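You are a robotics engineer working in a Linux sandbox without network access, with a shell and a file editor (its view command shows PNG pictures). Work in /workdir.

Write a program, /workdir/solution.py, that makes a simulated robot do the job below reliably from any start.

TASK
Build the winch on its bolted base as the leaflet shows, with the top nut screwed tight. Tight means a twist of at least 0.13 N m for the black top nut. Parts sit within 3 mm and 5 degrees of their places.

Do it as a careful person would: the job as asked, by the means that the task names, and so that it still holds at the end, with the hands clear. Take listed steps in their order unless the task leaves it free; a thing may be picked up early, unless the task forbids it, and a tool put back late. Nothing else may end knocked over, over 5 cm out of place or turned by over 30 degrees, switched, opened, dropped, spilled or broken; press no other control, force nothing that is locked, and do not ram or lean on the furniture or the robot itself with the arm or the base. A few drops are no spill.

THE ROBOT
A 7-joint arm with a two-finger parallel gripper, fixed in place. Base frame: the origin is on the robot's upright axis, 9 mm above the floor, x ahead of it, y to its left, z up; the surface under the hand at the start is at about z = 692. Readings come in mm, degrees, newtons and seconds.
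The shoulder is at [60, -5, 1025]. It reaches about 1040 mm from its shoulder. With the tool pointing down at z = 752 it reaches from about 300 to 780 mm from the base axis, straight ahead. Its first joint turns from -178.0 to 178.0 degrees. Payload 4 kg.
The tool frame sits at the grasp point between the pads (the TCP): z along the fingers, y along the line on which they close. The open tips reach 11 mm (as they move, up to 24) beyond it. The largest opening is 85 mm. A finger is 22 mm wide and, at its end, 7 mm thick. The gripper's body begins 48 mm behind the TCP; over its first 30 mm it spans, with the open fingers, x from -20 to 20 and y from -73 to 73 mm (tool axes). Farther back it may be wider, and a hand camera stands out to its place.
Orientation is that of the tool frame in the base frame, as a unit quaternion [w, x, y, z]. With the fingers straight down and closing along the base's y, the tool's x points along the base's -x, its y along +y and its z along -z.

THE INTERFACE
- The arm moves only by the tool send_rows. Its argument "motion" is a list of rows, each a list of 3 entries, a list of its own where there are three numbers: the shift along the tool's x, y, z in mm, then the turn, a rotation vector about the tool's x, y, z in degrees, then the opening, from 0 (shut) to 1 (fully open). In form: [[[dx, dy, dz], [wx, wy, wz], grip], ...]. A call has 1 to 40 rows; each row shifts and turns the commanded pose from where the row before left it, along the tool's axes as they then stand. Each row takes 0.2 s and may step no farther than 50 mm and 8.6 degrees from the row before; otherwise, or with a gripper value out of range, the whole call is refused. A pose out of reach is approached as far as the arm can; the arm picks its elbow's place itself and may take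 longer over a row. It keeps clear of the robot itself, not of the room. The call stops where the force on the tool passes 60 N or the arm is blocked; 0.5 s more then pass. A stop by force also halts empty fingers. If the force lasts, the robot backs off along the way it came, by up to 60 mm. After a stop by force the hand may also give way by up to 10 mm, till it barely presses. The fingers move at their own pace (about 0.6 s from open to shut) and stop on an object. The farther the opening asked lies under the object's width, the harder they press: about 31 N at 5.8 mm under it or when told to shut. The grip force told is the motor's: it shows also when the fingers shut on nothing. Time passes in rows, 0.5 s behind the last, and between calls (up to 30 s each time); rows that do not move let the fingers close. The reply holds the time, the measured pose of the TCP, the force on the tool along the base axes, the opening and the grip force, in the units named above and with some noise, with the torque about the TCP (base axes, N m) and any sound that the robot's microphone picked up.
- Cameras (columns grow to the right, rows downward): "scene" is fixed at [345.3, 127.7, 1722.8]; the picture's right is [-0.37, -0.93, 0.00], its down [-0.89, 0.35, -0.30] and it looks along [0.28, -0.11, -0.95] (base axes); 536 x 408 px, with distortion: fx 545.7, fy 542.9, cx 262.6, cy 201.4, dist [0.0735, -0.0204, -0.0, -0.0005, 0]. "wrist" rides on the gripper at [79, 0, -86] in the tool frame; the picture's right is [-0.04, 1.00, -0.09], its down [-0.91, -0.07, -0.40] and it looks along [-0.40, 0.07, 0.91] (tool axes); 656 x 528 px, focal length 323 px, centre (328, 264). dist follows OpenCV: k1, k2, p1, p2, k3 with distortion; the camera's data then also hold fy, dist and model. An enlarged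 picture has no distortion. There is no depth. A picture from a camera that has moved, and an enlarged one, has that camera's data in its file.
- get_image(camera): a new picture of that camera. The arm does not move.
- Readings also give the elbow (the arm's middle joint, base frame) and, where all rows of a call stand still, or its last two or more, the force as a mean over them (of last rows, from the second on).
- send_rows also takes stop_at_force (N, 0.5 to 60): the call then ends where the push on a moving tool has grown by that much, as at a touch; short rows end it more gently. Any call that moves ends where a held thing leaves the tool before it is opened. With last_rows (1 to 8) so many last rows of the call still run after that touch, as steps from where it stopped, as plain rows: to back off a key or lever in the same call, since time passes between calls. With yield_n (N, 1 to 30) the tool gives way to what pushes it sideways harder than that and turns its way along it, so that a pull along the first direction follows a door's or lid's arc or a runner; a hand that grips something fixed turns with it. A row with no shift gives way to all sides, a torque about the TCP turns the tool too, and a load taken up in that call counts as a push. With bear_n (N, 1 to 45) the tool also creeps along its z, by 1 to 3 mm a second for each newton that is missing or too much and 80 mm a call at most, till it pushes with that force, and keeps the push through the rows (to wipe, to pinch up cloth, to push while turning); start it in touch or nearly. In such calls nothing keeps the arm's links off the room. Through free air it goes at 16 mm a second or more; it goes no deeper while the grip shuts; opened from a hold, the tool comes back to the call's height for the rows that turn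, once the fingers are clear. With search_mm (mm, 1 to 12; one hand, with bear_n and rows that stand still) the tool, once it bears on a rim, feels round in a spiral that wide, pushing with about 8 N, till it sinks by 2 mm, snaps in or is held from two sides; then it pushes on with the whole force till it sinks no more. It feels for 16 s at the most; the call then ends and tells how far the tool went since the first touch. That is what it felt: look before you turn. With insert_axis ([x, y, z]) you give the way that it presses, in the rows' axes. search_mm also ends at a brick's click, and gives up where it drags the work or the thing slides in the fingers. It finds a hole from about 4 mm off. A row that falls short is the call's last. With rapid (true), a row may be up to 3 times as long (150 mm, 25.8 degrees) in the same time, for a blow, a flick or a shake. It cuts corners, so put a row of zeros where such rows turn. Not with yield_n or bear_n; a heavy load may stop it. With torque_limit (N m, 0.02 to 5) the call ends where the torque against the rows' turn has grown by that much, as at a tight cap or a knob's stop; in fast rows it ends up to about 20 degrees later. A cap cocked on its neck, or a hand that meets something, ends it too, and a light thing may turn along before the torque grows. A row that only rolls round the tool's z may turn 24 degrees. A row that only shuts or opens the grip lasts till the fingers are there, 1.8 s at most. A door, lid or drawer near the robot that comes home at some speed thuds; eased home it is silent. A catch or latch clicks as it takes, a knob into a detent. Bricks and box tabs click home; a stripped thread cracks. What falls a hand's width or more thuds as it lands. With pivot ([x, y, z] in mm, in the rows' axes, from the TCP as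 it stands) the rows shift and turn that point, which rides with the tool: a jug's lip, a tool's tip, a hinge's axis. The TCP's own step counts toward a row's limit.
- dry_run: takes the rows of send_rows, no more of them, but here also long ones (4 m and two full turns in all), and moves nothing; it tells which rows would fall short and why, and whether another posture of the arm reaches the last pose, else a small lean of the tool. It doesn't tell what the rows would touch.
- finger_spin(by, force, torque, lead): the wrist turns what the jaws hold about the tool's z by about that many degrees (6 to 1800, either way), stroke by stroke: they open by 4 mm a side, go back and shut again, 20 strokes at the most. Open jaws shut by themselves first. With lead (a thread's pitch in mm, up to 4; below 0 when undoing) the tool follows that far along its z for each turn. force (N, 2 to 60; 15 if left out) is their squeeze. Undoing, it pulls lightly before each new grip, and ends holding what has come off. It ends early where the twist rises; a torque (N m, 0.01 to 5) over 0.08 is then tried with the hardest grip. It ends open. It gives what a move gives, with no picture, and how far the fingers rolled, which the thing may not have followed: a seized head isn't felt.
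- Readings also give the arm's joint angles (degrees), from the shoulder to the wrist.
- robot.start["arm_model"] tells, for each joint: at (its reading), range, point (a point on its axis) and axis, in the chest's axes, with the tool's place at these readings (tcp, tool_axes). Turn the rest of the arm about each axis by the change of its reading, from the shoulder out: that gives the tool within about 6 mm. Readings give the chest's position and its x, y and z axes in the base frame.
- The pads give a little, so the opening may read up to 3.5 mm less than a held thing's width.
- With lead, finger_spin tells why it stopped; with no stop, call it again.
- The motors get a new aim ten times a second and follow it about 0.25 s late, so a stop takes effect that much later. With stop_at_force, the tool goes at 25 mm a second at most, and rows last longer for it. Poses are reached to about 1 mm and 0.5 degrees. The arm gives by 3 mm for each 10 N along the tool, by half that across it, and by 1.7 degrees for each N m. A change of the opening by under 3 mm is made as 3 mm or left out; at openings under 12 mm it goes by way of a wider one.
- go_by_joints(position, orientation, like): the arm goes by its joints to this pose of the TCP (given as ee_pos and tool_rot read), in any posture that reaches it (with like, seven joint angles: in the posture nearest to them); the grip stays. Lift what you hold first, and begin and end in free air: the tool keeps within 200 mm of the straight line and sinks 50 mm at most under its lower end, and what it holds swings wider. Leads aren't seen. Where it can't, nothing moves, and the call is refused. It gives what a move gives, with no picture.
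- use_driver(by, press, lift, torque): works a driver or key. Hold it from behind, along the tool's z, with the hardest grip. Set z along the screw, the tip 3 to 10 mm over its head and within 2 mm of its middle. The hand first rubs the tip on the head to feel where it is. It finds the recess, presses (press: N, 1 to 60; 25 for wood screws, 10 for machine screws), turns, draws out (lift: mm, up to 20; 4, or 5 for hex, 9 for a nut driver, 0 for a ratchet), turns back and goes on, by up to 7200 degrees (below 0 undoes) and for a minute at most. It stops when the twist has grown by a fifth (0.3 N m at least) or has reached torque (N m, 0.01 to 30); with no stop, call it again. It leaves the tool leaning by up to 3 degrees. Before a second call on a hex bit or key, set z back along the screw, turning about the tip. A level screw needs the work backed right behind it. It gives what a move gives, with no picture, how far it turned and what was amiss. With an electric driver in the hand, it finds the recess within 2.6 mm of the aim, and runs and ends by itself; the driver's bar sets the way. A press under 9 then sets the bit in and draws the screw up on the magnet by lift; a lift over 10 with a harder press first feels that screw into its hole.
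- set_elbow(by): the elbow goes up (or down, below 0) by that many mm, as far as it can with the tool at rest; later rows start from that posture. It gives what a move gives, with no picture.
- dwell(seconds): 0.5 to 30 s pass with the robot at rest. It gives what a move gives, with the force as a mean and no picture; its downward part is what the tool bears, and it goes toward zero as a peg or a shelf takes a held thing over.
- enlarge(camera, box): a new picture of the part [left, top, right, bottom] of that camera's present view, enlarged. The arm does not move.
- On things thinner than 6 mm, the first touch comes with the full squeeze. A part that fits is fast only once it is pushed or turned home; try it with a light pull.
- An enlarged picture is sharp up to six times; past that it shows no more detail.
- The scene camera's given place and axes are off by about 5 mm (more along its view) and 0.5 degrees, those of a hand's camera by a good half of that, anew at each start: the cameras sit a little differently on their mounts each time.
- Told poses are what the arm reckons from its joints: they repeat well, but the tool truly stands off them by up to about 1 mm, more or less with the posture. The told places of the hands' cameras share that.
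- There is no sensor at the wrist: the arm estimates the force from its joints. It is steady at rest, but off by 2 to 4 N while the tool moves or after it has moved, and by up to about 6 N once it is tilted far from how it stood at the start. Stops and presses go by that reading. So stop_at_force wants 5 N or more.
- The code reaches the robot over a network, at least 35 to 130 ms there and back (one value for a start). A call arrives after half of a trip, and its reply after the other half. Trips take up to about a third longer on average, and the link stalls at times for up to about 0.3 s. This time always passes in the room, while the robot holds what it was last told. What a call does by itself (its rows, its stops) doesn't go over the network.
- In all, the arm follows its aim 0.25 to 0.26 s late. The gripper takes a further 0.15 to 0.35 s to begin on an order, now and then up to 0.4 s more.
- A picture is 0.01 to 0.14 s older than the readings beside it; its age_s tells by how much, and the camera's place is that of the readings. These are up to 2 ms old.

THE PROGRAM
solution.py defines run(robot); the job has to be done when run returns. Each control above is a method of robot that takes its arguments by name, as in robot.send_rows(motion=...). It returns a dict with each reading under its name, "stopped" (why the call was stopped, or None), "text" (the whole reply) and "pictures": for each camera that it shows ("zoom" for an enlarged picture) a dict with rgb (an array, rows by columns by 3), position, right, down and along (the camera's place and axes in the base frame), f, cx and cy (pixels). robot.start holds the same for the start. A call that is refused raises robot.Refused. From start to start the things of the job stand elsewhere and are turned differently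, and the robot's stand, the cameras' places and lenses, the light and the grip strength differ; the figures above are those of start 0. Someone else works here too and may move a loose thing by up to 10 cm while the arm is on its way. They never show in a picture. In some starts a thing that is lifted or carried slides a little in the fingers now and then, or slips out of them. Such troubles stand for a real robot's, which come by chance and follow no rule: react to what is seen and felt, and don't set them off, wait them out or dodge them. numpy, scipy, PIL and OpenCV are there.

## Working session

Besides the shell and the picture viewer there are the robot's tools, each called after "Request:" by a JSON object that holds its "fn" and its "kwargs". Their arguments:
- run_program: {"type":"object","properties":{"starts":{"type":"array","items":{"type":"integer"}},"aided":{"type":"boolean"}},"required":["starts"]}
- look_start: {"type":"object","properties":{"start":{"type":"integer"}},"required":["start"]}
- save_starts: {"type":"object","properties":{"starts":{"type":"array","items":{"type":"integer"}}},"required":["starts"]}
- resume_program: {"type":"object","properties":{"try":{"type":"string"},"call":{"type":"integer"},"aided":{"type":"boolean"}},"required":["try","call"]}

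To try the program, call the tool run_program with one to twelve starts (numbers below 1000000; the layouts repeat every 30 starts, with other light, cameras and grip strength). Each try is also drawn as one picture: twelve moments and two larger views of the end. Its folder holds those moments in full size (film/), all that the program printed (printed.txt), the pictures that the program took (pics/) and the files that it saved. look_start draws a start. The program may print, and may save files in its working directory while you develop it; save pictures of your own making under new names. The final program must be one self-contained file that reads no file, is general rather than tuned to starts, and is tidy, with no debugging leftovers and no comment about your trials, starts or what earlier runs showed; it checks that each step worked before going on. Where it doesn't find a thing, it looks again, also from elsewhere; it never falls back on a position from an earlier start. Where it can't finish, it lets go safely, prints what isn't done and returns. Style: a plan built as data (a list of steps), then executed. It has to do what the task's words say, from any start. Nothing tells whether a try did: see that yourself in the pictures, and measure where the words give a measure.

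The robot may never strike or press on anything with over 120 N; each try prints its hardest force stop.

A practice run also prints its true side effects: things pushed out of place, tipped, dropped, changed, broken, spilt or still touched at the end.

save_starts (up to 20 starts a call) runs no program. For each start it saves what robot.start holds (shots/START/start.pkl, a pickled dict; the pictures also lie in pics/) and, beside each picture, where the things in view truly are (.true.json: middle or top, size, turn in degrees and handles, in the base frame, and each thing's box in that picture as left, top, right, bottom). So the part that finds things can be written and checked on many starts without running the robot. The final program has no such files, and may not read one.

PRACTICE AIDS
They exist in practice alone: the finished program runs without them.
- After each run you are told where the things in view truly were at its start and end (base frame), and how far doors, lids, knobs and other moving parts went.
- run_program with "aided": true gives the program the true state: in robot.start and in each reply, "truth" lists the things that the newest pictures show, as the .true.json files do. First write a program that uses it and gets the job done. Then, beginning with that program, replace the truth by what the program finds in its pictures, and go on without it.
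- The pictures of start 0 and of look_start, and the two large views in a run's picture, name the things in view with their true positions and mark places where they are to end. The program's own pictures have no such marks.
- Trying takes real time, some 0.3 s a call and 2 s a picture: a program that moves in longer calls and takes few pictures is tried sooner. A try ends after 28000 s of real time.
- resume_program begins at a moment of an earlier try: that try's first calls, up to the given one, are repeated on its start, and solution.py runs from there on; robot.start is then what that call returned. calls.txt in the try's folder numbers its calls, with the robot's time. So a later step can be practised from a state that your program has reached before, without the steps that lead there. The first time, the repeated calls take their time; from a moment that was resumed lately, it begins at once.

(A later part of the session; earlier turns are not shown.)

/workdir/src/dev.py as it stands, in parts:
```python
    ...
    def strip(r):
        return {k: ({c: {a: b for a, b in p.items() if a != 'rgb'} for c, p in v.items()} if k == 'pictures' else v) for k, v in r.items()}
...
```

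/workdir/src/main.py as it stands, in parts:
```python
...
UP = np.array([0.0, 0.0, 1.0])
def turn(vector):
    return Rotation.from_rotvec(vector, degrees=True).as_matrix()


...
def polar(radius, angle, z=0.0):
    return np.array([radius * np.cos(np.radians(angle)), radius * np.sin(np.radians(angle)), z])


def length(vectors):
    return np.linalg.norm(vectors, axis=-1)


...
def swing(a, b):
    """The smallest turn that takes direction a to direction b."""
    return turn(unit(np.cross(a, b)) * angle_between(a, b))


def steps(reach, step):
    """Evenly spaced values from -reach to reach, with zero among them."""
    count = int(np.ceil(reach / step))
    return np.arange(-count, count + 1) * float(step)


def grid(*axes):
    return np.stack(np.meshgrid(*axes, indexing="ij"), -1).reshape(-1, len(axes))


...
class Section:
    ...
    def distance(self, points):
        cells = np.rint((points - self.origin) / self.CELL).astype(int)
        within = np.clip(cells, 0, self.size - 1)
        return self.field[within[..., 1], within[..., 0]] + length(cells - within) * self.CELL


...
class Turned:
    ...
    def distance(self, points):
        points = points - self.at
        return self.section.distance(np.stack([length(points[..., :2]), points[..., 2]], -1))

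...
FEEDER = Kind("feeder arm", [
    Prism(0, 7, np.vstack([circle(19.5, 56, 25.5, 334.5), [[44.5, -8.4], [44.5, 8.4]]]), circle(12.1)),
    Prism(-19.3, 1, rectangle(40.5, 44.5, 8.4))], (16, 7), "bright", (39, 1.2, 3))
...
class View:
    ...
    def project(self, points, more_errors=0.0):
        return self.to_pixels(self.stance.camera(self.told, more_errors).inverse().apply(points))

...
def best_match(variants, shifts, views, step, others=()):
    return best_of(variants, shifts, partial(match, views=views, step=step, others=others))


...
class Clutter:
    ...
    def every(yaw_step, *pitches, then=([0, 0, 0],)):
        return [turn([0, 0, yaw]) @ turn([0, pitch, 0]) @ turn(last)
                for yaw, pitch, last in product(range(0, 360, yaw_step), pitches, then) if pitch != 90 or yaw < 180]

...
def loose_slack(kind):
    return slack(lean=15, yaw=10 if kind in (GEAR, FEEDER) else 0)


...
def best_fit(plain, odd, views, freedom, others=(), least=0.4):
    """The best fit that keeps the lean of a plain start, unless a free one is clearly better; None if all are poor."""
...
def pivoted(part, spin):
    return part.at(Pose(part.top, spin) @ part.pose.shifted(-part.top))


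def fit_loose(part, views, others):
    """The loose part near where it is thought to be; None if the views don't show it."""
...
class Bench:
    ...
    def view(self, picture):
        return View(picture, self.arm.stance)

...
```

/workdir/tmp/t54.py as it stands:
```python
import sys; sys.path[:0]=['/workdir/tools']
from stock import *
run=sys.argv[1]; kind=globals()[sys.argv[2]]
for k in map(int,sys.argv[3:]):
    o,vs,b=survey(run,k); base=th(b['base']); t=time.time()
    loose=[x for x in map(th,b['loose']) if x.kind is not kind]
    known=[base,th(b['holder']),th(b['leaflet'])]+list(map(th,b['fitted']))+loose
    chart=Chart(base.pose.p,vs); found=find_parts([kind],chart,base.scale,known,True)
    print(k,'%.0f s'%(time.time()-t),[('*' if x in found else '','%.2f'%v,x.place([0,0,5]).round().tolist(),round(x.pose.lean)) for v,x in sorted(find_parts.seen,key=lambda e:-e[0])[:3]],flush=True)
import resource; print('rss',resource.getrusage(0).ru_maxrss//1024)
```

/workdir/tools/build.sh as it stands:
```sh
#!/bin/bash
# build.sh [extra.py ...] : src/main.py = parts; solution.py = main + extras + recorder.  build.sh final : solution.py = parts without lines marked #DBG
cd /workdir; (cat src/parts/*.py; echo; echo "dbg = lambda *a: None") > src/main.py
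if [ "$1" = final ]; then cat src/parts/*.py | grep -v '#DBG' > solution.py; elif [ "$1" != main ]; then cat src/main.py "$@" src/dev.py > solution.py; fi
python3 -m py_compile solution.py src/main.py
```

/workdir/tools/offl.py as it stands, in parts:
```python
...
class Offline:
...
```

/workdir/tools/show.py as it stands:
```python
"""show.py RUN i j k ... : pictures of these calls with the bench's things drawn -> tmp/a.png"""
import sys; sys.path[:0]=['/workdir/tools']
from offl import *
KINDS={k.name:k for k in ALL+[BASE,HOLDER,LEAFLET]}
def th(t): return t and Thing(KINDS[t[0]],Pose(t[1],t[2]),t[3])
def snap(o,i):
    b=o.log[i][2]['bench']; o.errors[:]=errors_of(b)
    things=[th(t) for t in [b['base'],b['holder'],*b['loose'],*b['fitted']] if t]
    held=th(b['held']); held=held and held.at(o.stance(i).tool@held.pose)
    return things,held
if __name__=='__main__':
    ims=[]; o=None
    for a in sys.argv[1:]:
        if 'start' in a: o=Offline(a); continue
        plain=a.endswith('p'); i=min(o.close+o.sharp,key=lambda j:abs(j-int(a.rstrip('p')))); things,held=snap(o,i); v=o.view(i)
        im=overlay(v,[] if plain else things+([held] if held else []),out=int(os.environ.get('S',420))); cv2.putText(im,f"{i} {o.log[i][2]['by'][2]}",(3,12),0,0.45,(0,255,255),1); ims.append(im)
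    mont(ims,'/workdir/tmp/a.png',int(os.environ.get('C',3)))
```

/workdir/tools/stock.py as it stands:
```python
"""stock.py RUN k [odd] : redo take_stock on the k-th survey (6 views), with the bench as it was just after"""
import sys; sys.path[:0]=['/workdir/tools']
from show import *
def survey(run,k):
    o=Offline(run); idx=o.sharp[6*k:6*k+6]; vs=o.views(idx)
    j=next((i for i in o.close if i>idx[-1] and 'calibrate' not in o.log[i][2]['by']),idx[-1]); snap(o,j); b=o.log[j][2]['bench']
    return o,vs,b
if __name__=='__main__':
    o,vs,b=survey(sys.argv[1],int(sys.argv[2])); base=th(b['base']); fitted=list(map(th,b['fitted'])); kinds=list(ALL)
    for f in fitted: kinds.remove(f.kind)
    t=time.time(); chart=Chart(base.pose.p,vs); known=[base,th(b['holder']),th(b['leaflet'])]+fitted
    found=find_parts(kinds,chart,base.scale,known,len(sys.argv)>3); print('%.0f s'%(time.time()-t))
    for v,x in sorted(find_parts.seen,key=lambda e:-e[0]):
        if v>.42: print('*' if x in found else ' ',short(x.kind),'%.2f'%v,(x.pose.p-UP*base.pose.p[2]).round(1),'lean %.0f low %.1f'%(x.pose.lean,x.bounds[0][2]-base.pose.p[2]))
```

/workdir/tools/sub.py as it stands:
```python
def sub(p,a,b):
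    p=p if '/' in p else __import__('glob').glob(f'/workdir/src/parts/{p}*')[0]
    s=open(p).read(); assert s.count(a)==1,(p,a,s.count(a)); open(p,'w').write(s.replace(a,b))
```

```bash
cd /workdir && cat src/parts/30_vision.py
```

```text
# ---------------------------------------------------------------- pictures

# A tint is the logarithm of red and of blue over green. Colours are told by how they differ from the
# table: the ranges of that difference's direction, of its size (grey is at 1) and of the log brightness.
COLOURS = {"any": ((-180, 180), (0.0, 99), (-9, 9)),
           "table": ((-180, 180), (0.0, 0.58), (-0.9, 0.6)),
           "dark": ((10, 90), (0.5, 1.9), (-9, 0.0)),
           "bright": ((5, 90), (0.5, 2.6), (-0.25, 9)),
           "wood": ((-80, -5), (1.1, 99), (-9, 9)),
           "yellow": ((-80, -38), (1.8, 99), (-9, 9)),
           "red": ((-25, 25), (2.4, 99), (-9, 9)),
           "blue": ((92, 140), (1.2, 99), (-9, 9))}
GREEN_TO_GREY = 0.9 + 0.43j


def tint_and_shade(rgb):
    red, green, blue = (np.log(cv2.GaussianBlur(np.float32(channel), (0, 0), 1.2) + 3)
                        for channel in np.moveaxis(rgb, -1, 0))
    return red - green + 1j * (blue - green), (red + green + blue) / 3


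def edge_field(rgb):
    """The squared strength of the edges, as a vector at twice the angle of their normal."""
    field = np.zeros((*rgb.shape[:2], 2), np.float32)
    for channel in np.moveaxis(rgb, -1, 0):
        image = cv2.GaussianBlur(np.sqrt(channel, dtype=np.float32), (0, 0), 0.8)
        gx, gy = (cv2.Scharr(image, -1, *order, scale=1 / 32) for order in ((1, 0), (0, 1)))
        field[..., 0] += gx * gx - gy * gy
        field[..., 1] += 2 * gx * gy
    return field


def joined(a, b, axis):
    """Two neighbouring pictures as one, the brighter dimmed to the other's exposure."""
    gain = np.median((a.take(-1, axis) + 1.0) / (b.take(0, axis) + 1.0))
    return np.concatenate([cv2.convertScaleAbs(a, alpha=min(1 / gain, 1)), cv2.convertScaleAbs(b, alpha=min(gain, 1))], axis)


def sample(image, pixels, how=cv2.INTER_LINEAR):
    return cv2.remap(image, np.asarray(pixels, np.float32), None, how)


def doubled(normals):
    return np.stack([normals[:, 0] ** 2 - normals[:, 1] ** 2, 2 * normals[:, 0] * normals[:, 1]], 1)


class View:
    """A picture with its camera and, if that is the hand's, with the stance in which it was taken."""

    def __init__(self, picture, stance=None):
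        self.rgb, self.stance = picture["rgb"], stance
        axes = np.transpose([picture["right"], picture["down"], picture["along"]])
        self.told = Pose(picture["position"], Rotation.from_matrix(axes).as_matrix())
        self.focal, self.centre = picture["f"], np.array([picture["cx"], picture["cy"]]) - 0.5
        self.size = np.array(self.rgb.shape[1::-1])
        self.fingers = np.zeros(self.rgb.shape[:2], np.uint8)
        for block in finger_blocks(min(stance.gap, FULL_GAP)) if stance else ():
            corners = (self.told.inverse() @ stance.told).apply(block_points(block, 10.0))
            corners = (corners[corners[:, 2] > 15, None] + raised(circle(3.0, 8), 0.0)).reshape(-1, 3)
            if len(corners):
                cv2.fillConvexPoly(self.fingers, cv2.convexHull(self.to_pixels(corners).astype(np.int32)), 1)
        self.rough_fields, self.colours = {}, {}

    @property
    def camera(self):
        return self.stance.camera(self.told) if self.stance else self.told

    def to_pixels(self, points):
        return points[..., :2] / np.maximum(points[..., 2:], 1.0) * self.focal + self.centre

    def project(self, points, more_errors=0.0):
        return self.to_pixels(self.stance.camera(self.told, more_errors).inverse().apply(points))

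    def hit(self, pixel, z):
        """Where the pixel's ray meets the level z."""
        ray = self.camera.R @ [*(pixel - self.centre) / self.focal, 1.0]
        return self.camera.p + ray * (z - self.camera.p[2]) / ray[2]

    def pixel_size(self, point):
        return max(self.camera.inverse().apply(point)[2], 20.0) / self.focal

    def look_up(self, image, points):
        column, row = np.moveaxis(np.clip(np.rint(self.project(points)), 0, self.size - 1).astype(int), -1, 0)
        return image[row, column]

    def shows(self, points, solids=()):
        """Which points are in the picture, and hidden neither by the fingers nor by these solids."""
        pixels = self.project(points)
        between_pads = np.abs(self.stance.tool.inverse().apply(points)[..., 1]) < self.stance.gap / 2 - 1.5
        shown = ((pixels > 3) & (pixels < self.size - 4)).all(-1)
        shown &= between_pads | (self.look_up(self.fingers, points) == 0)
        for solid in solids:
            rest = points[shown]
            rays = rest + unit(self.camera.p - rest) * np.geomspace(0.4, 160, 26)[:, None, None]
            shown[shown] = solid.distance(rays).min(0) > -0.4
        return shown

    def edges_of(self, thing, others=()):
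        """The visible edge points of a thing, in its own frame, and their normals in the picture."""
        points, directions = thing.edges(self.camera.p)
        shown = self.shows(thing.place(points), [thing, *others])
        points, directions = points[shown], directions[shown]
        runs = unit(self.project(thing.place(points + 0.1 * directions)) - self.project(thing.place(points)))
        return points, runs[:, ::-1] * [1, -1]

    @cached_property
    def grain(self):
        return max(np.median(length(edge_field(self.rgb)[::4, ::4])), 0.001)

    def rough_field(self, level):
        """The edge field of the picture shrunk so many times, in which all clear edges count as 1000."""
        if level not in self.rough_fields:
            field = edge_field(cv2.resize(self.rgb, None, fx=1 / level, fy=1 / level, interpolation=cv2.INTER_AREA))
            strength = np.hypot(field[..., :1], field[..., 1:])
            field *= 1000 / (strength + max(12 * np.median(strength), 0.02))
            self.rough_fields[level] = cv2.GaussianBlur(field, (0, 0), 1.0).astype(np.int16)
        return self.rough_fields[level]

    def crossings(self, pixels, normals, reach):
        """The edges along each pixel's normal, in steps of half a pixel: how far off, and how far above the grain."""
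        ways = steps(reach + 1, 0.5)
        (left, top), (right, bottom) = np.int32([pixels.min(0) - reach - 8, pixels.max(0) + reach + 9]).clip(0)
        probes = pixels[:, None] + normals[:, None] * ways[:, None] - [left, top]
        field = sample(edge_field(self.rgb[top:bottom, left:right]), probes, cv2.INTER_CUBIC) / self.grain
        strength = np.sqrt(np.einsum("pwc,pc->pw", field, doubled(normals)).clip(0))
        before, here, after = strength[:, :-2], strength[:, 1:-1], strength[:, 2:]
        between = 0.25 * (before - after) / np.minimum(before - 2 * here + after, -1e-6)
        return ways[1:-1] + between.clip(-0.5, 0.5), here * ((here > before) & (here >= after) & (here > 2.5))

    def name_colours(self, palette=None):
        """Sorts the pixels by colour. Returns the palette, which is the table's tint and its distance from grey."""
        tint, shade = tint_and_shade(self.rgb)
        if palette is None:
            width, height = self.size // 6
            middle = tint[height:4 * height:8, width:5 * width:8].ravel()
            greenest = middle[np.argsort((middle / GREEN_TO_GREY).real)[:len(middle) // 3:5]]
            commonest = max(greenest, key=lambda one: (np.abs(greenest - one) < 0.02).sum())
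            paleness = ((tint - commonest) / GREEN_TO_GREY).real
            palette = commonest, np.median(paleness[paleness >= min(0.08, paleness.max())])
        offset = (tint - palette[0]) / palette[1]
        plain = (np.abs(offset) < 0.4) & (self.fingers == 0)
        measures = np.angle(offset, deg=True), np.abs(offset), shade - np.median(shade[plain] if plain.any() else shade)
        self.colours = {name: np.all([(low <= value) & (value <= high) for value, (low, high) in zip(measures, ranges)], 0)
                        for name, ranges in COLOURS.items()}
        return palette

    def cover(self, things):
        """The pixels that these things take up."""
        covered = np.zeros_like(self.fingers)
        for thing in things:
            corners = cv2.convexHull(self.project(thing.outline).clip(-9999, 9999).astype(np.int32))
            cv2.polylines(cv2.fillConvexPoly(covered, corners, 1), [corners], True, 1, 7)
        return covered > 0

    def widest_wood(self):
        """The middle and the radius, in pixels, of the widest patch of wood or brass that lies on the table."""
        wood = ndimage.binary_fill_holes(ndimage.binary_closing(self.colours["wood"], iterations=2))
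        width = ndimage.distance_transform_edt(np.pad(wood, 1))[1:-1, 1:-1]
        on_table = cv2.blur(self.colours["table"].astype(np.float32), tuple(self.size // 2)) > 0.3
        row, column = np.unravel_index((width * on_table).argmax(), wood.shape)
        return np.array([column, row], float), width[row, column] * on_table[row, column]


# ---------------------------------------------------------------- fitting shapes to pictures

INDEPENDENT_POINTS = 25  # the errors of one picture's edge points go together; they count as so many


def match(thing, shifts, views, step, others=()):
    """How well the thing's edges agree with the pictures at each of its shifts, which lie a step apart."""
    total, count = np.zeros(len(shifts)), np.zeros(len(shifts))
    middle = shifts.mean(0)
    thing, shifts = thing.at(thing.pose.shifted(middle)), shifts - middle
    for view in views:
        points, normals = view.edges_of(thing, others)
        if len(points) < 20:
            continue
        chosen = np.linspace(0, len(points) - 1, min(len(points), 64 + len(points) // 10)).astype(int)
        level = max(1, round(step / 3.5 / view.pixel_size(thing.pose.p)))
        lens = np.array([[view.focal, 0, 0], [0, view.focal, 0], [*(view.centre + 0.5 - level / 2), level]])
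        spots = np.float32(view.camera.inverse().apply(thing.place(points[chosen])) @ lens)
        moves = np.float32(shifts @ view.camera.R @ lens)
        weights = np.float32(doubled(normals[chosen])).ravel() / (1000 * len(chosen))
        for first in range(0, len(shifts), 2000):
            moved = spots + moves[first:first + 2000, None]
            field = sample(view.rough_field(level), moved[..., :2] / moved[..., 2:])
            total[first:first + 2000] += field.reshape(len(moved), -1) @ weights * len(points)
        count += len(points)
    return total / np.maximum(count, 1)


def best_of(variants, shifts, score):
    """Of these variants of a thing, the one with the highest score, at its best shift."""
    scores = np.array([score(variant, shifts) for variant in variants])
    variant, shift = np.unravel_index(scores.argmax(), scores.shape)
    return variants[variant].at(variants[variant].pose.shifted(shifts[shift]))


def best_match(variants, shifts, views, step, others=()):
    return best_of(variants, shifts, partial(match, views=views, step=step, others=others))


def slack(shift=(5, 5, 5), lean=0.0, yaw=0.0, scale=0.0, mount=0.0, joints=0.0):
    """How far each figure of a fit is expected to change; those at zero are kept."""
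    return np.array([*shift, lean, lean, yaw, scale, scale, *[4.0 * mount] * 3, *[0.5 * mount] * 3, *[joints] * 7], float)


def fit(thing, views, freedom, others=(), reaches=(2.5, 1.2, 0.6)):
    """The thing moved onto the edges of the pictures. Corrects the robot's errors too, where they are free."""
    free = freedom > 0
    hub = thing.top if thing.kind.face else thing.pose.p

    def changed(values):
        change = np.zeros(len(freedom))
        change[free] = values * freedom[free]
        spin = thing.pose.R @ turn(change[3:6]) @ thing.pose.R.T
        pose = Pose(hub + change[:3], spin) @ thing.pose.shifted(-hub)
        return Thing(thing.kind, pose, thing.scale + change[[6, 6, 7]]), change[8:]

    values, nudges = np.zeros(free.sum()), np.eye(free.sum())
    for reach in np.repeat(reaches, 2):
        states = [changed(values + nudge) for nudge in (0, *nudges * 0.01)]
        rows = [np.zeros((0, len(values) + 2))]
        for view in views:
            points, normals = view.edges_of(states[0][0], others)
            if len(points) >= 10:
                pixels, *nudged = (view.project(moved.place(points), errors) for moved, errors in states)
                span = max(reach / view.pixel_size(thing.place(points.mean(0))), 2.0)
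                ways, strengths = view.crossings(pixels, normals, span)
                best = np.arange(len(points)), (np.sqrt(strengths) * np.exp(-(ways / span) ** 2)).argmax(1)
                ways, strengths = ways[best], strengths[best]
                slopes = ((np.array(nudged) - pixels) * normals).sum(-1).T / 0.01
                trust = np.minimum(strengths / 10, 1) * min(1.0, INDEPENDENT_POINTS / len(points))
                rows.append(np.column_stack([slopes * 4 / span, ways * 4 / span, trust]))
        slopes, (ways, trust) = np.vstack(rows)[:, :-2], np.vstack(rows)[:, -2:].T
        step = np.zeros(len(values))
        for tolerance in (4, 2, 1, 1, 1):
            weighted = slopes.T * trust / (1 + ((ways - slopes @ step) / tolerance) ** 2)
            step = np.linalg.solve(weighted @ slopes + nudges, weighted @ ways - values)
        values += step
    moved, errors = changed(values)
    views[0].stance.errors += errors
    return moved


def support(thing, views, others=(), play=1.4):
    """The share of the thing's visible edges that the pictures show, each within some play of its place."""
    hits = count = 0
    for view in views:
        points, normals = view.edges_of(thing, others)
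        if len(points) >= 25:
            size = view.pixel_size(thing.place(points.mean(0)))
            near = max(0.25 / size, 0.5)
            shifts = grid(steps(1, 0.25), steps(1, 0.25)) * play / size
            edges = view.crossings(view.project(thing.place(points)), normals, 1.5 * play / size + near)[1] > 3.5
            edges = ndimage.maximum_filter1d(edges, 2 * round(2 * near) + 1, axis=1)
            columns = np.rint(2 * shifts @ normals.T).astype(int) + edges.shape[1] // 2
            hits += edges[np.arange(len(points)), columns].sum(1).max()
            count += len(points)
    return hits / max(count, 1)


def colour_share(thing, colour, views, others=()):
    """The share of the thing's top face, or of a toppled thing's body, that looks this colour."""
    points = thing.face() if thing.pose.lean < 50 else thing.face(-min(thing.kind.face[1] / 2, 8))
    hits = np.concatenate([view.look_up(view.colours[colour], points[view.shows(points, others)])
                           for view in views])
    return float(hits.mean()) if len(hits) else 0.0
```

```bash
cd /workdir && export OMP_NUM_THREADS=1 OPENBLAS_NUM_THREADS=1; S=420 timeout 200 python3 tools/show.py 036_start68 434p 436p 442p 434 436 442; grep -n "FEEDER" -A6 src/parts/20_shapes.py | head -50; sed -n 104,120p runs/036_start68/printed.txt | cut -c1-200
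```

```text
130:FEEDER = Kind("feeder arm", [
131-    Prism(0, 7, np.vstack([circle(19.5, 56, 25.5, 334.5), [[44.5, -8.4], [44.5, 8.4]]]), circle(12.1)),
132-    Prism(-19.3, 1, rectangle(40.5, 44.5, 8.4))], (16, 7), "bright", (39, 1.2, 3))
133-FLANGE_WIDTH = 74.5  # of either jaw
134-BAR_MIDDLE, BAR_WIDTH = 34.0, 16.8  # of the feeder arm's bar
135:FEEDER_MIDDLE, FEEDER_LENGTH = 12.5, 64.0
136-NUT = Kind("black top nut", [tube(12.9, 18.3, 12.2)], (15.6, 12.2), "dark", (36.6, 3, 6))
137-SPINDLE = Kind("winch spindle", [Turned((0, 0), (5.8, 0), (5.8, 58.5), (10.8, 58.5), (10.8, 76.2), (9.8, 77.2),
138-                                        (0, 77.2))], (8.5, 77.2), "bright", (21.6, 67, 54))
139-
140-
141-class Thing:
  #401 stock 2 missing ['feeder arm']
  #432   merits [('eder arm', 0.32, 27)] false []
  #432 stock 3 missing []
  #437   fit feeder arm [0.38 0.46] 1 [641.7, 49.5, 785.2] lean 37.9
  #437 pick feeder arm cost 4.6 tilt -21 twist -41 spare 14 width 45
  #442   before [-1.33  0.65  0.  ] support 0.41
  #447   fit feeder arm [0.41 0.4  0.81 0.75] 2 [642.4, 141.5, 909.1] lean 11.5
  #447   held [-0.8  0.9  2.5] [-3.5 10.9 -1.5]
  #449   fit feeder arm [0.86 0.86 0.85 0.85] 0 [642.9, 142.6, 907.2] lean 0.2
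  #449   held [0.3 0.1 0.5] [-0.  0.  0.]
  #452   lower [-0.1 -0.7 -1.4] [-1.1 -0.1 -2. ] gap 0.4 
  #458   fit feeder arm [0.8  0.8  0.79 0.77] 0 [643.0, 141.7, 879.9] lean 0.0
  #458   seat [ 0.1 -0.3 -0.1] lean 0.0 yaw 0.1
  #458 === step 12 start the top nut attempt 0
  #463   fit lack top nut [0.82 0.82 0.81 0.81] 0 [395.8, 453.8, 770.6] lean 0.0
  #463 pick black top nut cost 0.0 tilt -0 twist 7 spare 14 width 42
  #468   before [-0.04 -0.6   0.  ] support 0.85
```

View /workdir/tmp/a.png

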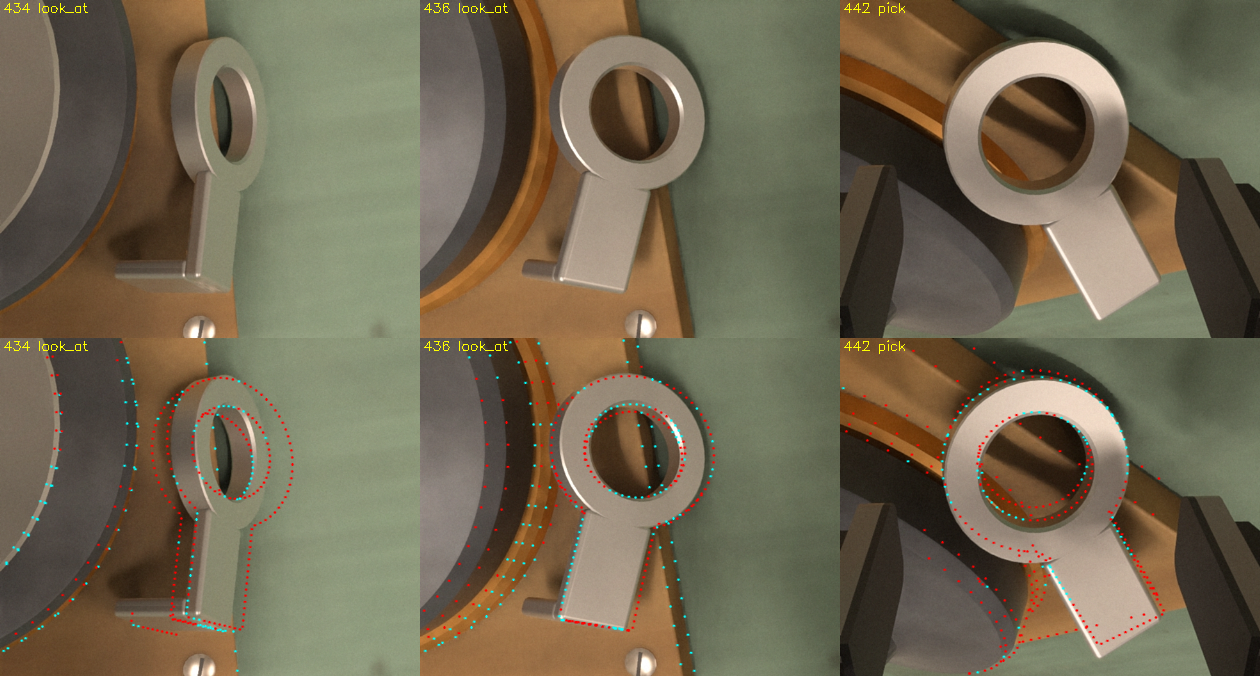

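```bash
cd /workdir && export OMP_NUM_THREADS=1 OPENBLAS_NUM_THREADS=1; cp -r src/parts tmp/src_036; python3 - <<'E'
import sys; sys.path[:0]=['tools']
from sub import sub
sub('35','''    if kind is FEEDER:
        return every(12, 0, -34, 180) + every(10, 14, then=([90, 0, 0], [-90, 0, 0])) if odd else every(12, -18)
''','''    if kind is FEEDER and odd:
        rolled = [every(12, pitch, then=([roll, 0, 0], [-roll, 0, 0])) for pitch, roll in ((-18, 30), (-10, 55), (14, 90))]
        return sum(rolled, every(12, 0, -34, 180))
    if kind is FEEDER:
        return every(12, -18)
''')
E
tools/build.sh main; timeout 500 python3 tmp/t54.py 036_start68 FEEDER 0 1 2 4
```

```text
0 108 s [('*', '0.62', [643.0, 44.0, 791.0], 47), ('', '0.36', [643.0, 43.0, 791.0], 28), ('', '0.13', [622.0, 68.0, 797.0], 59)]
1 97 s [('*', '0.52', [643.0, 44.0, 791.0], 48), ('', '0.25', [642.0, 47.0, 788.0], 27), ('', '0.16', [863.0, 138.0, 797.0], 60)]
2 128 s [('*', '0.42', [644.0, 44.0, 788.0], 40), ('', '0.25', [643.0, 47.0, 785.0], 20), ('', '0.25', [297.0, 735.0, 782.0], 52)]
4 129 s [('*', '0.55', [643.0, 44.0, 791.0], 48), ('', '0.32', [643.0, 44.0, 791.0], 27), ('', '0.26', [301.0, 736.0, 782.0], 52)]
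rss 501
```

```bash
cd /workdir && export OMP_NUM_THREADS=1 OPENBLAS_NUM_THREADS=1; python3 - <<'E'
import sys; sys.path[:0]=['tools']
from sub import sub
sub('30','''    total, count = np.zeros(len(shifts)), np.zeros(len(shifts))
''','''    total, count = np.zeros(len(shifts), np.float32), 0
''')
sub('30','''    return total / np.maximum(count, 1)
''','''    return total / max(count, 1)
''')
E
tools/build.sh main; cat > tmp/t60.py <<'E'
import sys; sys.path[:0]=['/workdir/tools']
from stock import *
import main
main.dbg=print
o=Offline('036_start68'); things,held=snap(o,436); part=[t for t in things if t.kind is FEEDER][0]; others=[t for t in things if t is not part]
vs=[o.view(434),o.view(436)]
for k in range(3):
    t=time.time(); part=fit_loose(part,vs,others); print(time.time()-t)
E
timeout 300 python3 tmp/t60.py; grep -a -n "feeder" runs/036_start66/printed.txt | cut -c1-200;  grep -a -n "before" runs/036_start66/printed.txt | tail -6
```

```text
  fit feeder arm [0.38 0.46] 1 [641.7, 49.5, 785.2] lean 37.9
2.4229938983917236
  fit feeder arm [0.46 0.64] 1 [642.0, 48.4, 788.0] lean 48.1
2.427031993865967
  fit feeder arm [0.66 0.66] 0 [642.0, 48.4, 788.0] lean 48.1
2.48223614692688
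125:  #458 === step 11 put on the feeder arm attempt 0
126:  #463   fit feeder arm [0.49 0.46] 0 [567.6, -240.2, 825.8] lean 15.5
127:  #463 pick feeder arm cost 2.0 tilt 7 twist -33 spare 14 width 42
129:put on the feeder arm: the feeder arm has moved
130:  #470 === step 11 put on the feeder arm attempt 1
131:  #475   fit feeder arm [0.46 0.47] 1 [567.6, -240.2, 826.4] lean 15.6
132:  #475 pick feeder arm cost 1.9 tilt 7 twist -33 spare 14 width 42
135:put on the feeder arm: the feeder arm isn't in the fingers
136:  #485 === step 11 put on the feeder arm attempt 2
137:  #489   fit feeder arm [0.71 0.42 0.7  0.42] 0 [585.6, 28.4, 924.2] lean 0.0
140:  #526   fit feeder arm [0.83 0.83] 0 [586.0, -229.7, 824.1] lean 17.8
141:  #526 pick feeder arm cost 2.9 tilt 4 twist -40 spare 14 width 42
143:  #536   fit feeder arm [0.61 0.6  0.59 0.57] 0 [586.8, 28.5, 956.8] lean 0.4
146:  #545   fit feeder arm [0.85 0.84 0.86 0.86] 0 [585.7, 28.0, 931.9] lean 0.0
119:  #444   before [-0.16 -0.14  0.  ] support 0.87
128:  #468   before [-1.04  0.44  0.  ] support 0.29
133:  #481   before [-1.    0.31  0.  ] support 0.31
142:  #531   before [-0.08  0.44  0.  ] support 0.66
151:  #555   before [0.13 0.19 0.  ] support 0.88
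183:  #634   before [0.24 0.01 0.  ] support 0.92
```

```bash
cd /workdir && export OMP_NUM_THREADS=1 OPENBLAS_NUM_THREADS=1; S=420 timeout 200 python3 tools/show.py 036_start66 472p 474p 481p 472 474 481
```

```text
(no output)
```

View /workdir/tmp/a.png

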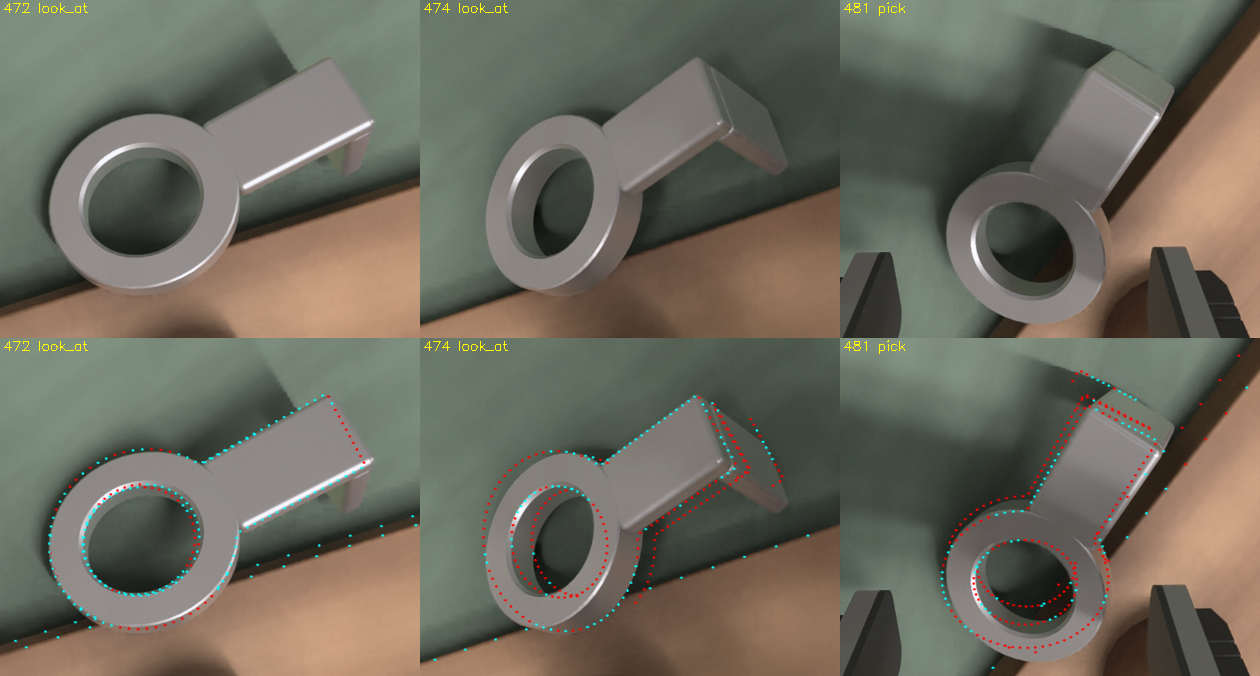

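```bash
cd /workdir && export OMP_NUM_THREADS=1 OPENBLAS_NUM_THREADS=1; python3 - <<'E'
import sys; sys.path[:0]=['tools']
from sub import sub
sub('35','''    tips, spins = steps(12 * (part.pose.lean > 22), 6), steps(25 * (part.kind is FEEDER or part.pose.lean > 22), 5)
    turned = [pivoted(part, turn(by)) for by in (*grid(tips, tips, [0]), *grid([0], [0], spins))]
    starts = [part, best_match(turned, grid(steps(10, 1), steps(10, 1), steps(8, 2)), views, 2, others)]
''','''    starts, askew = [part], int(part.kind is FEEDER or part.pose.lean > 10)
    tips, spins = steps(12 * askew, 6), steps(25 * askew, 5)
    for _ in range(1 + 2 * askew):
        turned = [pivoted(starts[-1], turn(by)) for by in (*grid(tips, tips, [0]), *grid([0], [0], spins))]
        starts.append(best_match(turned, grid(steps(10, 1), steps(10, 1), steps(8, 2)), views, 2, others))
''')
E
tools/build.sh main
cat > tmp/t61.py <<'E'
import sys; sys.path[:0]=['/workdir/tools']
from stock import *
import main
out=[]
main.dbg=lambda *a: out.append(a)
def old(part, views, others):
    tips, spins = steps(12 * (part.pose.lean > 22), 6), steps(25 * (part.kind is FEEDER or part.pose.lean > 22), 5)
    turned = [pivoted(part, turn(by)) for by in (*grid(tips, tips, [0]), *grid([0], [0], spins))]
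    starts = [part, best_match(turned, grid(steps(10, 1), steps(10, 1), steps(8, 2)), views, 2, others)]
    level = [pivoted(start, swing(start.pose.R[:, 2], UP)) for start in starts if part.pose.lean < 10]
    return best_fit(level, starts[bool(level):], views, loose_slack(part.kind), others)
for run in sys.argv[1:]:
    o=Offline(run); idx=[i for i in o.close if 'inspect' in o.log[i][2]['by']]
    groups=[]
    for i in idx:
        if groups and not any(groups[-1][-1]<w<i for w in o.wide): groups[-1].append(i)
        else: groups.append([i])
    for g in groups:
        things,held=snap(o,g[-1]); vs=[o.view(i) for i in g]
        loose=things[2:2+len(o.log[g[-1]][2]['bench']['loose'])]
        part=min(loose,key=lambda t:sum(length(v.project(t.outline).mean(0)-v.size/2) for v in vs))
        if not (part.kind is FEEDER or part.pose.lean>10): continue
        others=[t for t in things if t is not part and t.distance(part.top)<120]
        out.clear(); old(part,vs,others); fit_loose(part,vs,others)
        a,b=out; print(run,g,a[1],'old %.2f %s new %.2f %s'%(a[2][a[3]],a[5],b[2][b[3]],b[5]),'d %.1f'%length(np.subtract(a[4],b[4])),flush=True)
E
(timeout 550 python3 tmp/t61.py 036_start61 036_start64 036_start66 036_start68 036_start70 036_start79 > tmp/o1.txt 2>&1 &) ; timeout 550 python3 tmp/t61.py 030_start33 030_start35 030_start39 030_start46 030_start48 035_start41 035_start43 035_start52 035_start32 > tmp/o2.txt 2>&1; cat tmp/o1.txt tmp/o2.txt
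```

```text
036_start61 [407, 409] feeder arm old 0.78 lean 18.5 new 0.78 lean 18.5 d 0.0
036_start64 [312, 314] feeder arm old 0.78 lean 17.6 new 0.78 lean 17.6 d 0.0
036_start66 [460, 462] feeder arm old 0.49 lean 15.5 new 0.74 lean 31.3 d 3.8
036_start66 [472, 474] feeder arm old 0.47 lean 15.6 new 0.46 lean 16.2 d 0.1
036_start66 [523, 525] feeder arm old 0.83 lean 17.8 new 0.83 lean 17.8 d 0.0
036_start68 [434, 436] feeder arm old 0.46 lean 37.9 new 0.63 lean 48.2 d 2.9
036_start70 [315, 317] feeder arm old 0.90 lean 15.7 new 0.90 lean 15.7 d 0.0
036_start79 [101, 103] feeder arm old 0.80 lean 0.0 new 0.80 lean 0.0 d 0.0
036_start79 [429, 431] er upper jaw old 0.86 lean 175.1 new 0.86 lean 175.1 d 0.0
036_start79 [434, 436] er upper jaw old 0.85 lean 174.7 new 0.85 lean 174.7 d 0.0
036_start79 [517, 519] er upper jaw old 0.87 lean 179.7 new 0.87 lean 179.7 d 0.0
036_start79 [522, 524] er upper jaw old 0.87 lean 179.3 new 0.87 lean 179.3 d 0.0
036_start79 [607, 609] er upper jaw old 0.86 lean 179.4 new 0.86 lean 179.4 d 0.0
036_start79 [612, 614] er upper jaw old 0.86 lean 179.7 new 0.86 lean 179.7 d 0.0
036_start79 [690, 692] feeder arm old 0.81 lean 17.3 new 0.81 lean 17.3 d 0.0
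036_start79 [742, 744] feeder arm old 0.76 lean 17.4 new 0.76 lean 17.4 d 0.0
030_start33 [333, 335] ller bearing old 0.82 lean 89.6 new 0.82 lean 89.6 d 0.0
030_start33 [338, 340] ller bearing old 0.82 lean 89.8 new 0.82 lean 89.8 d 0.0
030_start33 [535, 537] feeder arm old 0.78 lean 16.3 new 0.78 lean 16.3 d 0.0
030_start35 [69, 71] feeder arm old 0.82 lean 19.8 new 0.82 lean 19.8 d 0.0
030_start35 [393, 395] feeder arm old 0.85 lean 15.9 new 0.85 lean 15.9 d 0.0
030_start39 [308, 310] feeder arm old 0.72 lean 19.4 new 0.72 lean 19.4 d 0.0
030_start46 [386, 388] feeder arm old 0.89 lean 8.0 new 0.89 lean 8.0 d 0.0
030_start46 [391, 393] feeder arm old 0.89 lean 7.9 new 0.89 lean 7.9 d 0.0
030_start46 [413, 415] feeder arm old 0.74 lean 21.1 new 0.68 lean 22.5 d 0.3
030_start48 [310, 312] feeder arm old 0.91 lean 19.0 new 0.91 lean 19.0 d 0.0
035_start41 [63, 65] feeder arm old 0.81 lean 6.8 new 0.81 lean 6.8 d 0.0
035_start41 [583, 585] er upper jaw old 0.84 lean 17.5 new 0.84 lean 17.5 d 0.0
035_start41 [607, 609] feeder arm old 0.83 lean 18.0 new 0.83 lean 18.0 d 0.0
035_start41 [691, 693] feeder arm old 0.84 lean 179.0 new 0.84 lean 179.0 d 0.0
035_start41 [696, 698] feeder arm old 0.83 lean 179.4 new 0.83 lean 179.4 d 0.0
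035_start41 [781, 783] feeder arm old 0.81 lean 179.7 new 0.81 lean 179.7 d 0.0
035_start41 [786, 788] feeder arm old 0.81 lean 179.6 new 0.81 lean 179.6 d 0.0
035_start41 [838, 840] feeder arm old 0.87 lean 17.3 new 0.87 lean 17.3 d 0.0
035_start41 [1047, 1049] inch spindle old 0.76 lean 85.5 new 0.76 lean 85.5 d 0.0
035_start41 [1052, 1054] inch spindle old 0.76 lean 85.6 new 0.76 lean 85.6 d 0.0
035_start41 [1124, 1126] inch spindle old 0.76 lean 86.2 new 0.76 lean 86.2 d 0.0
035_start41 [1129, 1131] inch spindle old 0.77 lean 86.1 new 0.77 lean 86.1 d 0.0
035_start41 [1202, 1204] inch spindle old 0.69 lean 85.6 new 0.69 lean 85.6 d 0.0
035_start41 [1286, 1288] inch spindle old 0.82 lean 74.0 new 0.82 lean 74.0 d 0.0
035_start41 [1291, 1293] inch spindle old 0.83 lean 73.9 new 0.83 lean 73.9 d 0.0
035_start41 [1374, 1376] inch spindle old 0.76 lean 85.3 new 0.76 lean 85.3 d 0.0
035_start43 [317, 319] ck lower jaw old 0.89 lean 13.4 new 0.89 lean 13.4 d 0.0
035_start43 [322, 324] feeder arm old 0.88 lean 17.1 new 0.88 lean 17.1 d 0.0
035_start43 [344, 346] ck lower jaw old 0.85 lean 13.3 new 0.85 lean 13.3 d 0.0
035_start43 [523, 525] feeder arm old 0.89 lean 18.7 new 0.89 lean 18.7 d 0.0
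035_start43 [576, 578] feeder arm old 0.87 lean 19.1 new 0.87 lean 19.1 d 0.0
035_start43 [660, 662] feeder arm old 0.83 lean 177.8 new 0.83 lean 177.8 d 0.0
035_start43 [665, 667] feeder arm old 0.83 lean 178.2 new 0.83 lean 178.2 d 0.0
035_start43 [751, 753] feeder arm old 0.77 lean 177.3 new 0.77 lean 177.3 d 0.0
035_start43 [756, 758] feeder arm old 0.80 lean 178.3 new 0.80 lean 178.3 d 0.0
035_start43 [849, 851] feeder arm old 0.72 lean 90.1 new 0.72 lean 90.1 d 0.0
035_start43 [854, 856] feeder arm old 0.73 lean 89.7 new 0.73 lean 89.7 d 0.0
035_start43 [875, 877] feeder arm old 0.89 lean 18.4 new 0.89 lean 18.5 d 0.0
035_start43 [1081, 1083] inch spindle old 0.81 lean 85.0 new 0.81 lean 85.0 d 0.0
035_start43 [1167, 1169] inch spindle old 0.78 lean 86.3 new 0.78 lean 86.3 d 0.0
035_start43 [1172, 1174] inch spindle old 0.84 lean 85.5 new 0.84 lean 85.5 d 0.0
035_start43 [1260, 1262] inch spindle old 0.81 lean 85.1 new 0.81 lean 85.1 d 0.0
035_start43 [1265, 1267] inch spindle old 0.82 lean 85.4 new 0.82 lean 85.4 d 0.0
035_start52 [641, 643] feeder arm old 0.78 lean 17.6 new 0.78 lean 17.6 d 0.0
035_start52 [726, 728] feeder arm old 0.88 lean 179.0 new 0.88 lean 179.0 d 0.0
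035_start52 [731, 733] feeder arm old 0.88 lean 178.9 new 0.88 lean 178.9 d 0.0
035_start52 [803, 805] feeder arm old 0.84 lean 178.4 new 0.84 lean 178.4 d 0.0
035_start52 [808, 810] feeder arm old 0.85 lean 178.3 new 0.85 lean 178.3 d 0.0
035_start52 [893, 895] feeder arm old 0.78 lean 178.7 new 0.78 lean 178.7 d 0.0
035_start52 [898, 900] feeder arm old 0.78 lean 178.5 new 0.78 lean 178.5 d 0.0
035_start52 [953, 955] feeder arm old 0.77 lean 15.9 new 0.77 lean 15.9 d 0.0
035_start32 [285, 287] ck lower jaw old 0.84 lean 12.0 new 0.84 lean 12.0 d 0.0
035_start32 [314, 316] feeder arm old 0.91 lean 18.0 new 0.91 lean 18.0 d 0.0
035_start32 [495, 497] feeder arm old 0.85 lean 178.8 new 0.85 lean 178.8 d 0.0
035_start32 [500, 502] feeder arm old 0.88 lean 178.7 new 0.88 lean 178.7 d 0.0
035_start32 [584, 586] feeder arm old 0.81 lean 178.1 new 0.81 lean 178.1 d 0.0
035_start32 [589, 591] feeder arm old 0.82 lean 177.9 new 0.82 lean 177.9 d 0.0
035_start32 [674, 677] feeder arm old 0.88 lean 179.0 new 0.88 lean 179.0 d 0.0
035_start32 [680, 682] feeder arm old 0.89 lean 179.1 new 0.89 lean 179.1 d 0.0
035_start32 [764, 766] feeder arm old 0.72 lean 89.3 new 0.72 lean 89.3 d 0.0
035_start32 [769, 771] feeder arm old 0.67 lean 89.0 new 0.67 lean 89.0 d 0.0
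```

```bash
cd /workdir && export OMP_NUM_THREADS=1 OPENBLAS_NUM_THREADS=1; python3 - <<'E'
import sys; sys.path[:0]=['tools']
from sub import sub
sub('35','''    starts, askew = [part], int(part.kind is FEEDER or part.pose.lean > 10)
    tips, spins = steps(12 * askew, 6), steps(25 * askew, 5)
    for _ in range(1 + 2 * askew):
''','''    starts = [part]
    for reach in (24, 12, 12) if part.kind is FEEDER or part.pose.lean > 10 else (0,):
        tips, spins = steps(reach, 6), steps(reach, 4)
''')
E
tools/build.sh main; (timeout 250 python3 tmp/t61.py 036_start66 036_start68 036_start70  > tmp/o1.txt 2>&1 &) ; timeout 250 python3 tmp/t61.py 030_start33 030_start35 030_start46  > tmp/o2.txt 2>&1; cat tmp/o1.txt tmp/o2.txt; grep -a "  fit " runs/03[06]*/printed.txt | python3 -c "
import sys,re
for l in sys.stdin:
    m=re.search(r'\[([0-9. ]+)\] (\d)',l); v=list(map(float,m.group(1).split()))[int(m.group(2))]
    if v<0.55: print(l.strip()[5:170])
"
```

```text
036_start66 [460, 462] feeder arm old 0.49 lean 15.5 new 0.75 lean 31.3 d 3.8
036_start66 [472, 474] feeder arm old 0.47 lean 15.6 new 0.46 lean 16.2 d 0.1
036_start66 [523, 525] feeder arm old 0.83 lean 17.8 new 0.83 lean 17.8 d 0.0
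036_start68 [434, 436] feeder arm old 0.46 lean 37.9 new 0.66 lean 48.1 d 3.0
036_start70 [315, 317] feeder arm old 0.90 lean 15.7 new 0.90 lean 15.7 d 0.0
030_start33 [333, 335] ller bearing old 0.82 lean 89.6 new 0.82 lean 89.6 d 0.0
030_start33 [338, 340] ller bearing old 0.82 lean 89.8 new 0.83 lean 89.7 d 0.2
030_start33 [535, 537] feeder arm old 0.78 lean 16.3 new 0.78 lean 16.3 d 0.0
030_start35 [69, 71] feeder arm old 0.82 lean 19.8 new 0.82 lean 19.8 d 0.0
030_start35 [393, 395] feeder arm old 0.85 lean 15.9 new 0.85 lean 15.9 d 0.0
030_start46 [386, 388] feeder arm old 0.89 lean 8.0 new 0.89 lean 8.0 d 0.0
030_start46 [391, 393] feeder arm old 0.89 lean 7.9 new 0.89 lean 7.9 d 0.0
030_start46 [413, 415] feeder arm old 0.74 lean 21.1 new 0.68 lean 22.5 d 0.3
030_start33/printed.txt:  #182   fit ller bearing [0.22 0.18 0.23 0.27] 0 [569.1, -21.4, 879.3] lean 0.0
030_start33/printed.txt:  #365   fit ller bearing [0.45 0.45 0.49 0.48] 1 [531.1, 202.3, 852.3] lean 0.0
030_start33/printed.txt:  #380   fit ller bearing [0.34 0.34 0.34 0.36] 0 [569.6, -21.9, 910.8] lean 0.0
030_start33/printed.txt:  #575   fit lack top nut [0. 0. 0. 0.] 0 [384.9, -37.4, 842.9] lean 0.0
030_start35/printed.txt:  #231   fit ller bearing [0. 0. 0. 0.] 0 [566.5, 216.5, 663.9] lean 0.0
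030_start46/printed.txt:  #180   fit ller bearing [0. 0. 0. 0.] 1 [418.5, 323.6, 758.7] lean 0.0
030_start49/printed.txt:  #109   fit brass gear [0.2  0.13 0.2  0.17] 0 [557.1, 123.3, 692.5] lean 0.0
030_start49/printed.txt:  #241   fit brass gear [0.3  0.3  0.27 0.27] 0 [589.9, 184.9, 685.2] lean 0.0
030_start49/printed.txt:  #247   fit brass gear [0.22 0.21 0.23 0.2 ] 0 [556.9, 124.0, 692.1] lean 0.0
030_start49/printed.txt:  #378   fit brass gear [0.22 0.25] 1 [533.9, 395.8, 678.8] lean 8.4
030_start49/printed.txt:  #384   fit brass gear [0.21 0.21 0.2  0.19] 0 [556.9, 124.0, 693.2] lean 0.0
030_start49/printed.txt:  #517   fit brass gear [0.23 0.22 0.17 0.17] 0 [556.9, 124.0, 692.8] lean 0.0
030_start49/printed.txt:  #586   fit brass gear [0.17 0.38] 1 [487.1, 175.1, 694.0] lean 82.4
030_start49/printed.txt:  #657   fit brass gear [0.25 0.27 0.19 0.26] 1 [557.0, 123.8, 693.4] lean 0.0
030_start49/printed.txt:  #726   fit brass gear [0.11 0.44] 1 [485.3, 175.6, 707.7] lean 83.7
036_start61/printed.txt:  #349   fit er upper jaw [0.31 0.31 0.34 0.42] 0 [-0.1, -504.9, 786.4] lean 0.0
036_start66/printed.txt:  #75   fit brass gear [0.13 0.13 0.19 0.23] 0 [577.6, 66.6, 840.8] lean 0.0
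036_start66/printed.txt:  #127   fit brass gear [0.13 0.24 0.18 0.23] 1 [577.9, 67.2, 835.7] lean 0.0
036_start66/printed.txt:  #378   fit tripper ring [0.23 0.21 0.26 0.22] 0 [585.4, 28.0, 903.4] lean 0.0
036_start66/printed.txt:  #463   fit feeder arm [0.49 0.46] 0 [567.6, -240.2, 825.8] lean 15.5
036_start66/printed.txt:  #475   fit feeder arm [0.46 0.47] 1 [567.6, -240.2, 826.4] lean 15.6
036_start68/printed.txt:  #437   fit feeder arm [0.38 0.46] 1 [641.7, 49.5, 785.2] lean 37.9
036_start79/printed.txt:  #364   fit er upper jaw [0.2  0.32 0.22 0.36] 1 [553.4, 158.5, 775.3] lean 0.0
036_start79/printed.txt:  #541   fit er upper jaw [0.22 0.27 0.29 0.37] 1 [553.4, 159.1, 772.3] lean 0.0
```

```bash
cd /workdir && export OMP_NUM_THREADS=1 OPENBLAS_NUM_THREADS=1; python3 - <<'E'
import sys; sys.path[:0]=['tools']
from sub import sub
sub('35','''    starts = [part]
    for reach in (24, 12, 12) if part.kind is FEEDER or part.pose.lean > 10 else (0,):
        tips, spins = steps(reach, 6), steps(reach, 4)
        turned = [pivoted(starts[-1], turn(by)) for by in (*grid(tips, tips, [0]), *grid([0], [0], spins))]
        starts.append(best_match(turned, grid(steps(10, 1), steps(10, 1), steps(8, 2)), views, 2, others))
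''','''    shifts, turns = grid(steps(10, 1), steps(10, 1), steps(8, 2)), [[0 * UP]]
    if part.kind is FEEDER or part.pose.lean > 10:
        turns = [[polar(tip, side + yaw) for tip in (9, 16, 23) for yaw in (0, 20, 40)] for side in range(0, 360, 60)]
        turns.append(np.outer(steps(25, 5), UP))
    starts = [part] + [best_match([pivoted(part, turn(by)) for by in alike], shifts, views, 2, others) for alike in turns]
''')
E
tools/build.sh main; (timeout 250 python3 tmp/t61.py 036_start66 036_start68 036_start70 030_start49 > tmp/o1.txt 2>&1 &) ; time timeout 250 python3 tmp/t61.py 030_start33 030_start35 030_start46  > tmp/o2.txt 2>&1; sleep 15; cat tmp/o1.txt tmp/o2.txt
```

```text
036_start66 [460, 462] feeder arm old 0.49 lean 15.5 new 0.75 lean 31.3 d 3.8
036_start66 [472, 474] feeder arm old 0.47 lean 15.6 new 0.73 lean 31.4 d 3.4
036_start66 [523, 525] feeder arm old 0.83 lean 17.8 new 0.86 lean 17.9 d 0.0
036_start68 [434, 436] feeder arm old 0.46 lean 37.9 new 0.46 lean 38.4 d 0.4
036_start70 [315, 317] feeder arm old 0.90 lean 15.7 new 0.90 lean 15.7 d 0.0
030_start49 [375, 377] brass gear old 0.25 lean 8.4 new 0.30 lean 10.3 d 4.4
030_start49 [583, 585] brass gear old 0.24 lean 82.4 new 0.26 lean 83.3 d 7.2
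030_start49 [723, 725] brass gear old 0.28 lean 83.4 new 0.28 lean 83.4 d 0.0
030_start49 [728, 730] feeder arm old 0.89 lean 5.4 new 0.89 lean 5.2 d 0.0
030_start33 [333, 335] ller bearing old 0.82 lean 89.6 new 0.84 lean 89.5 d 0.4
030_start33 [338, 340] ller bearing old 0.82 lean 89.8 new 0.84 lean 89.7 d 0.5
030_start33 [535, 537] feeder arm old 0.78 lean 16.3 new 0.81 lean 15.3 d 0.1
030_start35 [69, 71] feeder arm old 0.82 lean 19.8 new 0.82 lean 19.4 d 0.1
030_start35 [393, 395] feeder arm old 0.85 lean 15.9 new 0.85 lean 15.9 d 0.0
030_start46 [386, 388] feeder arm old 0.89 lean 8.0 new 0.90 lean 7.9 d 0.1
030_start46 [391, 393] feeder arm old 0.89 lean 7.9 new 0.89 lean 7.8 d 0.0
030_start46 [413, 415] feeder arm old 0.74 lean 21.1 new 0.74 lean 21.1 d 0.1
real	0m36.216s
user	0m35.632s
sys	0m0.181s
```

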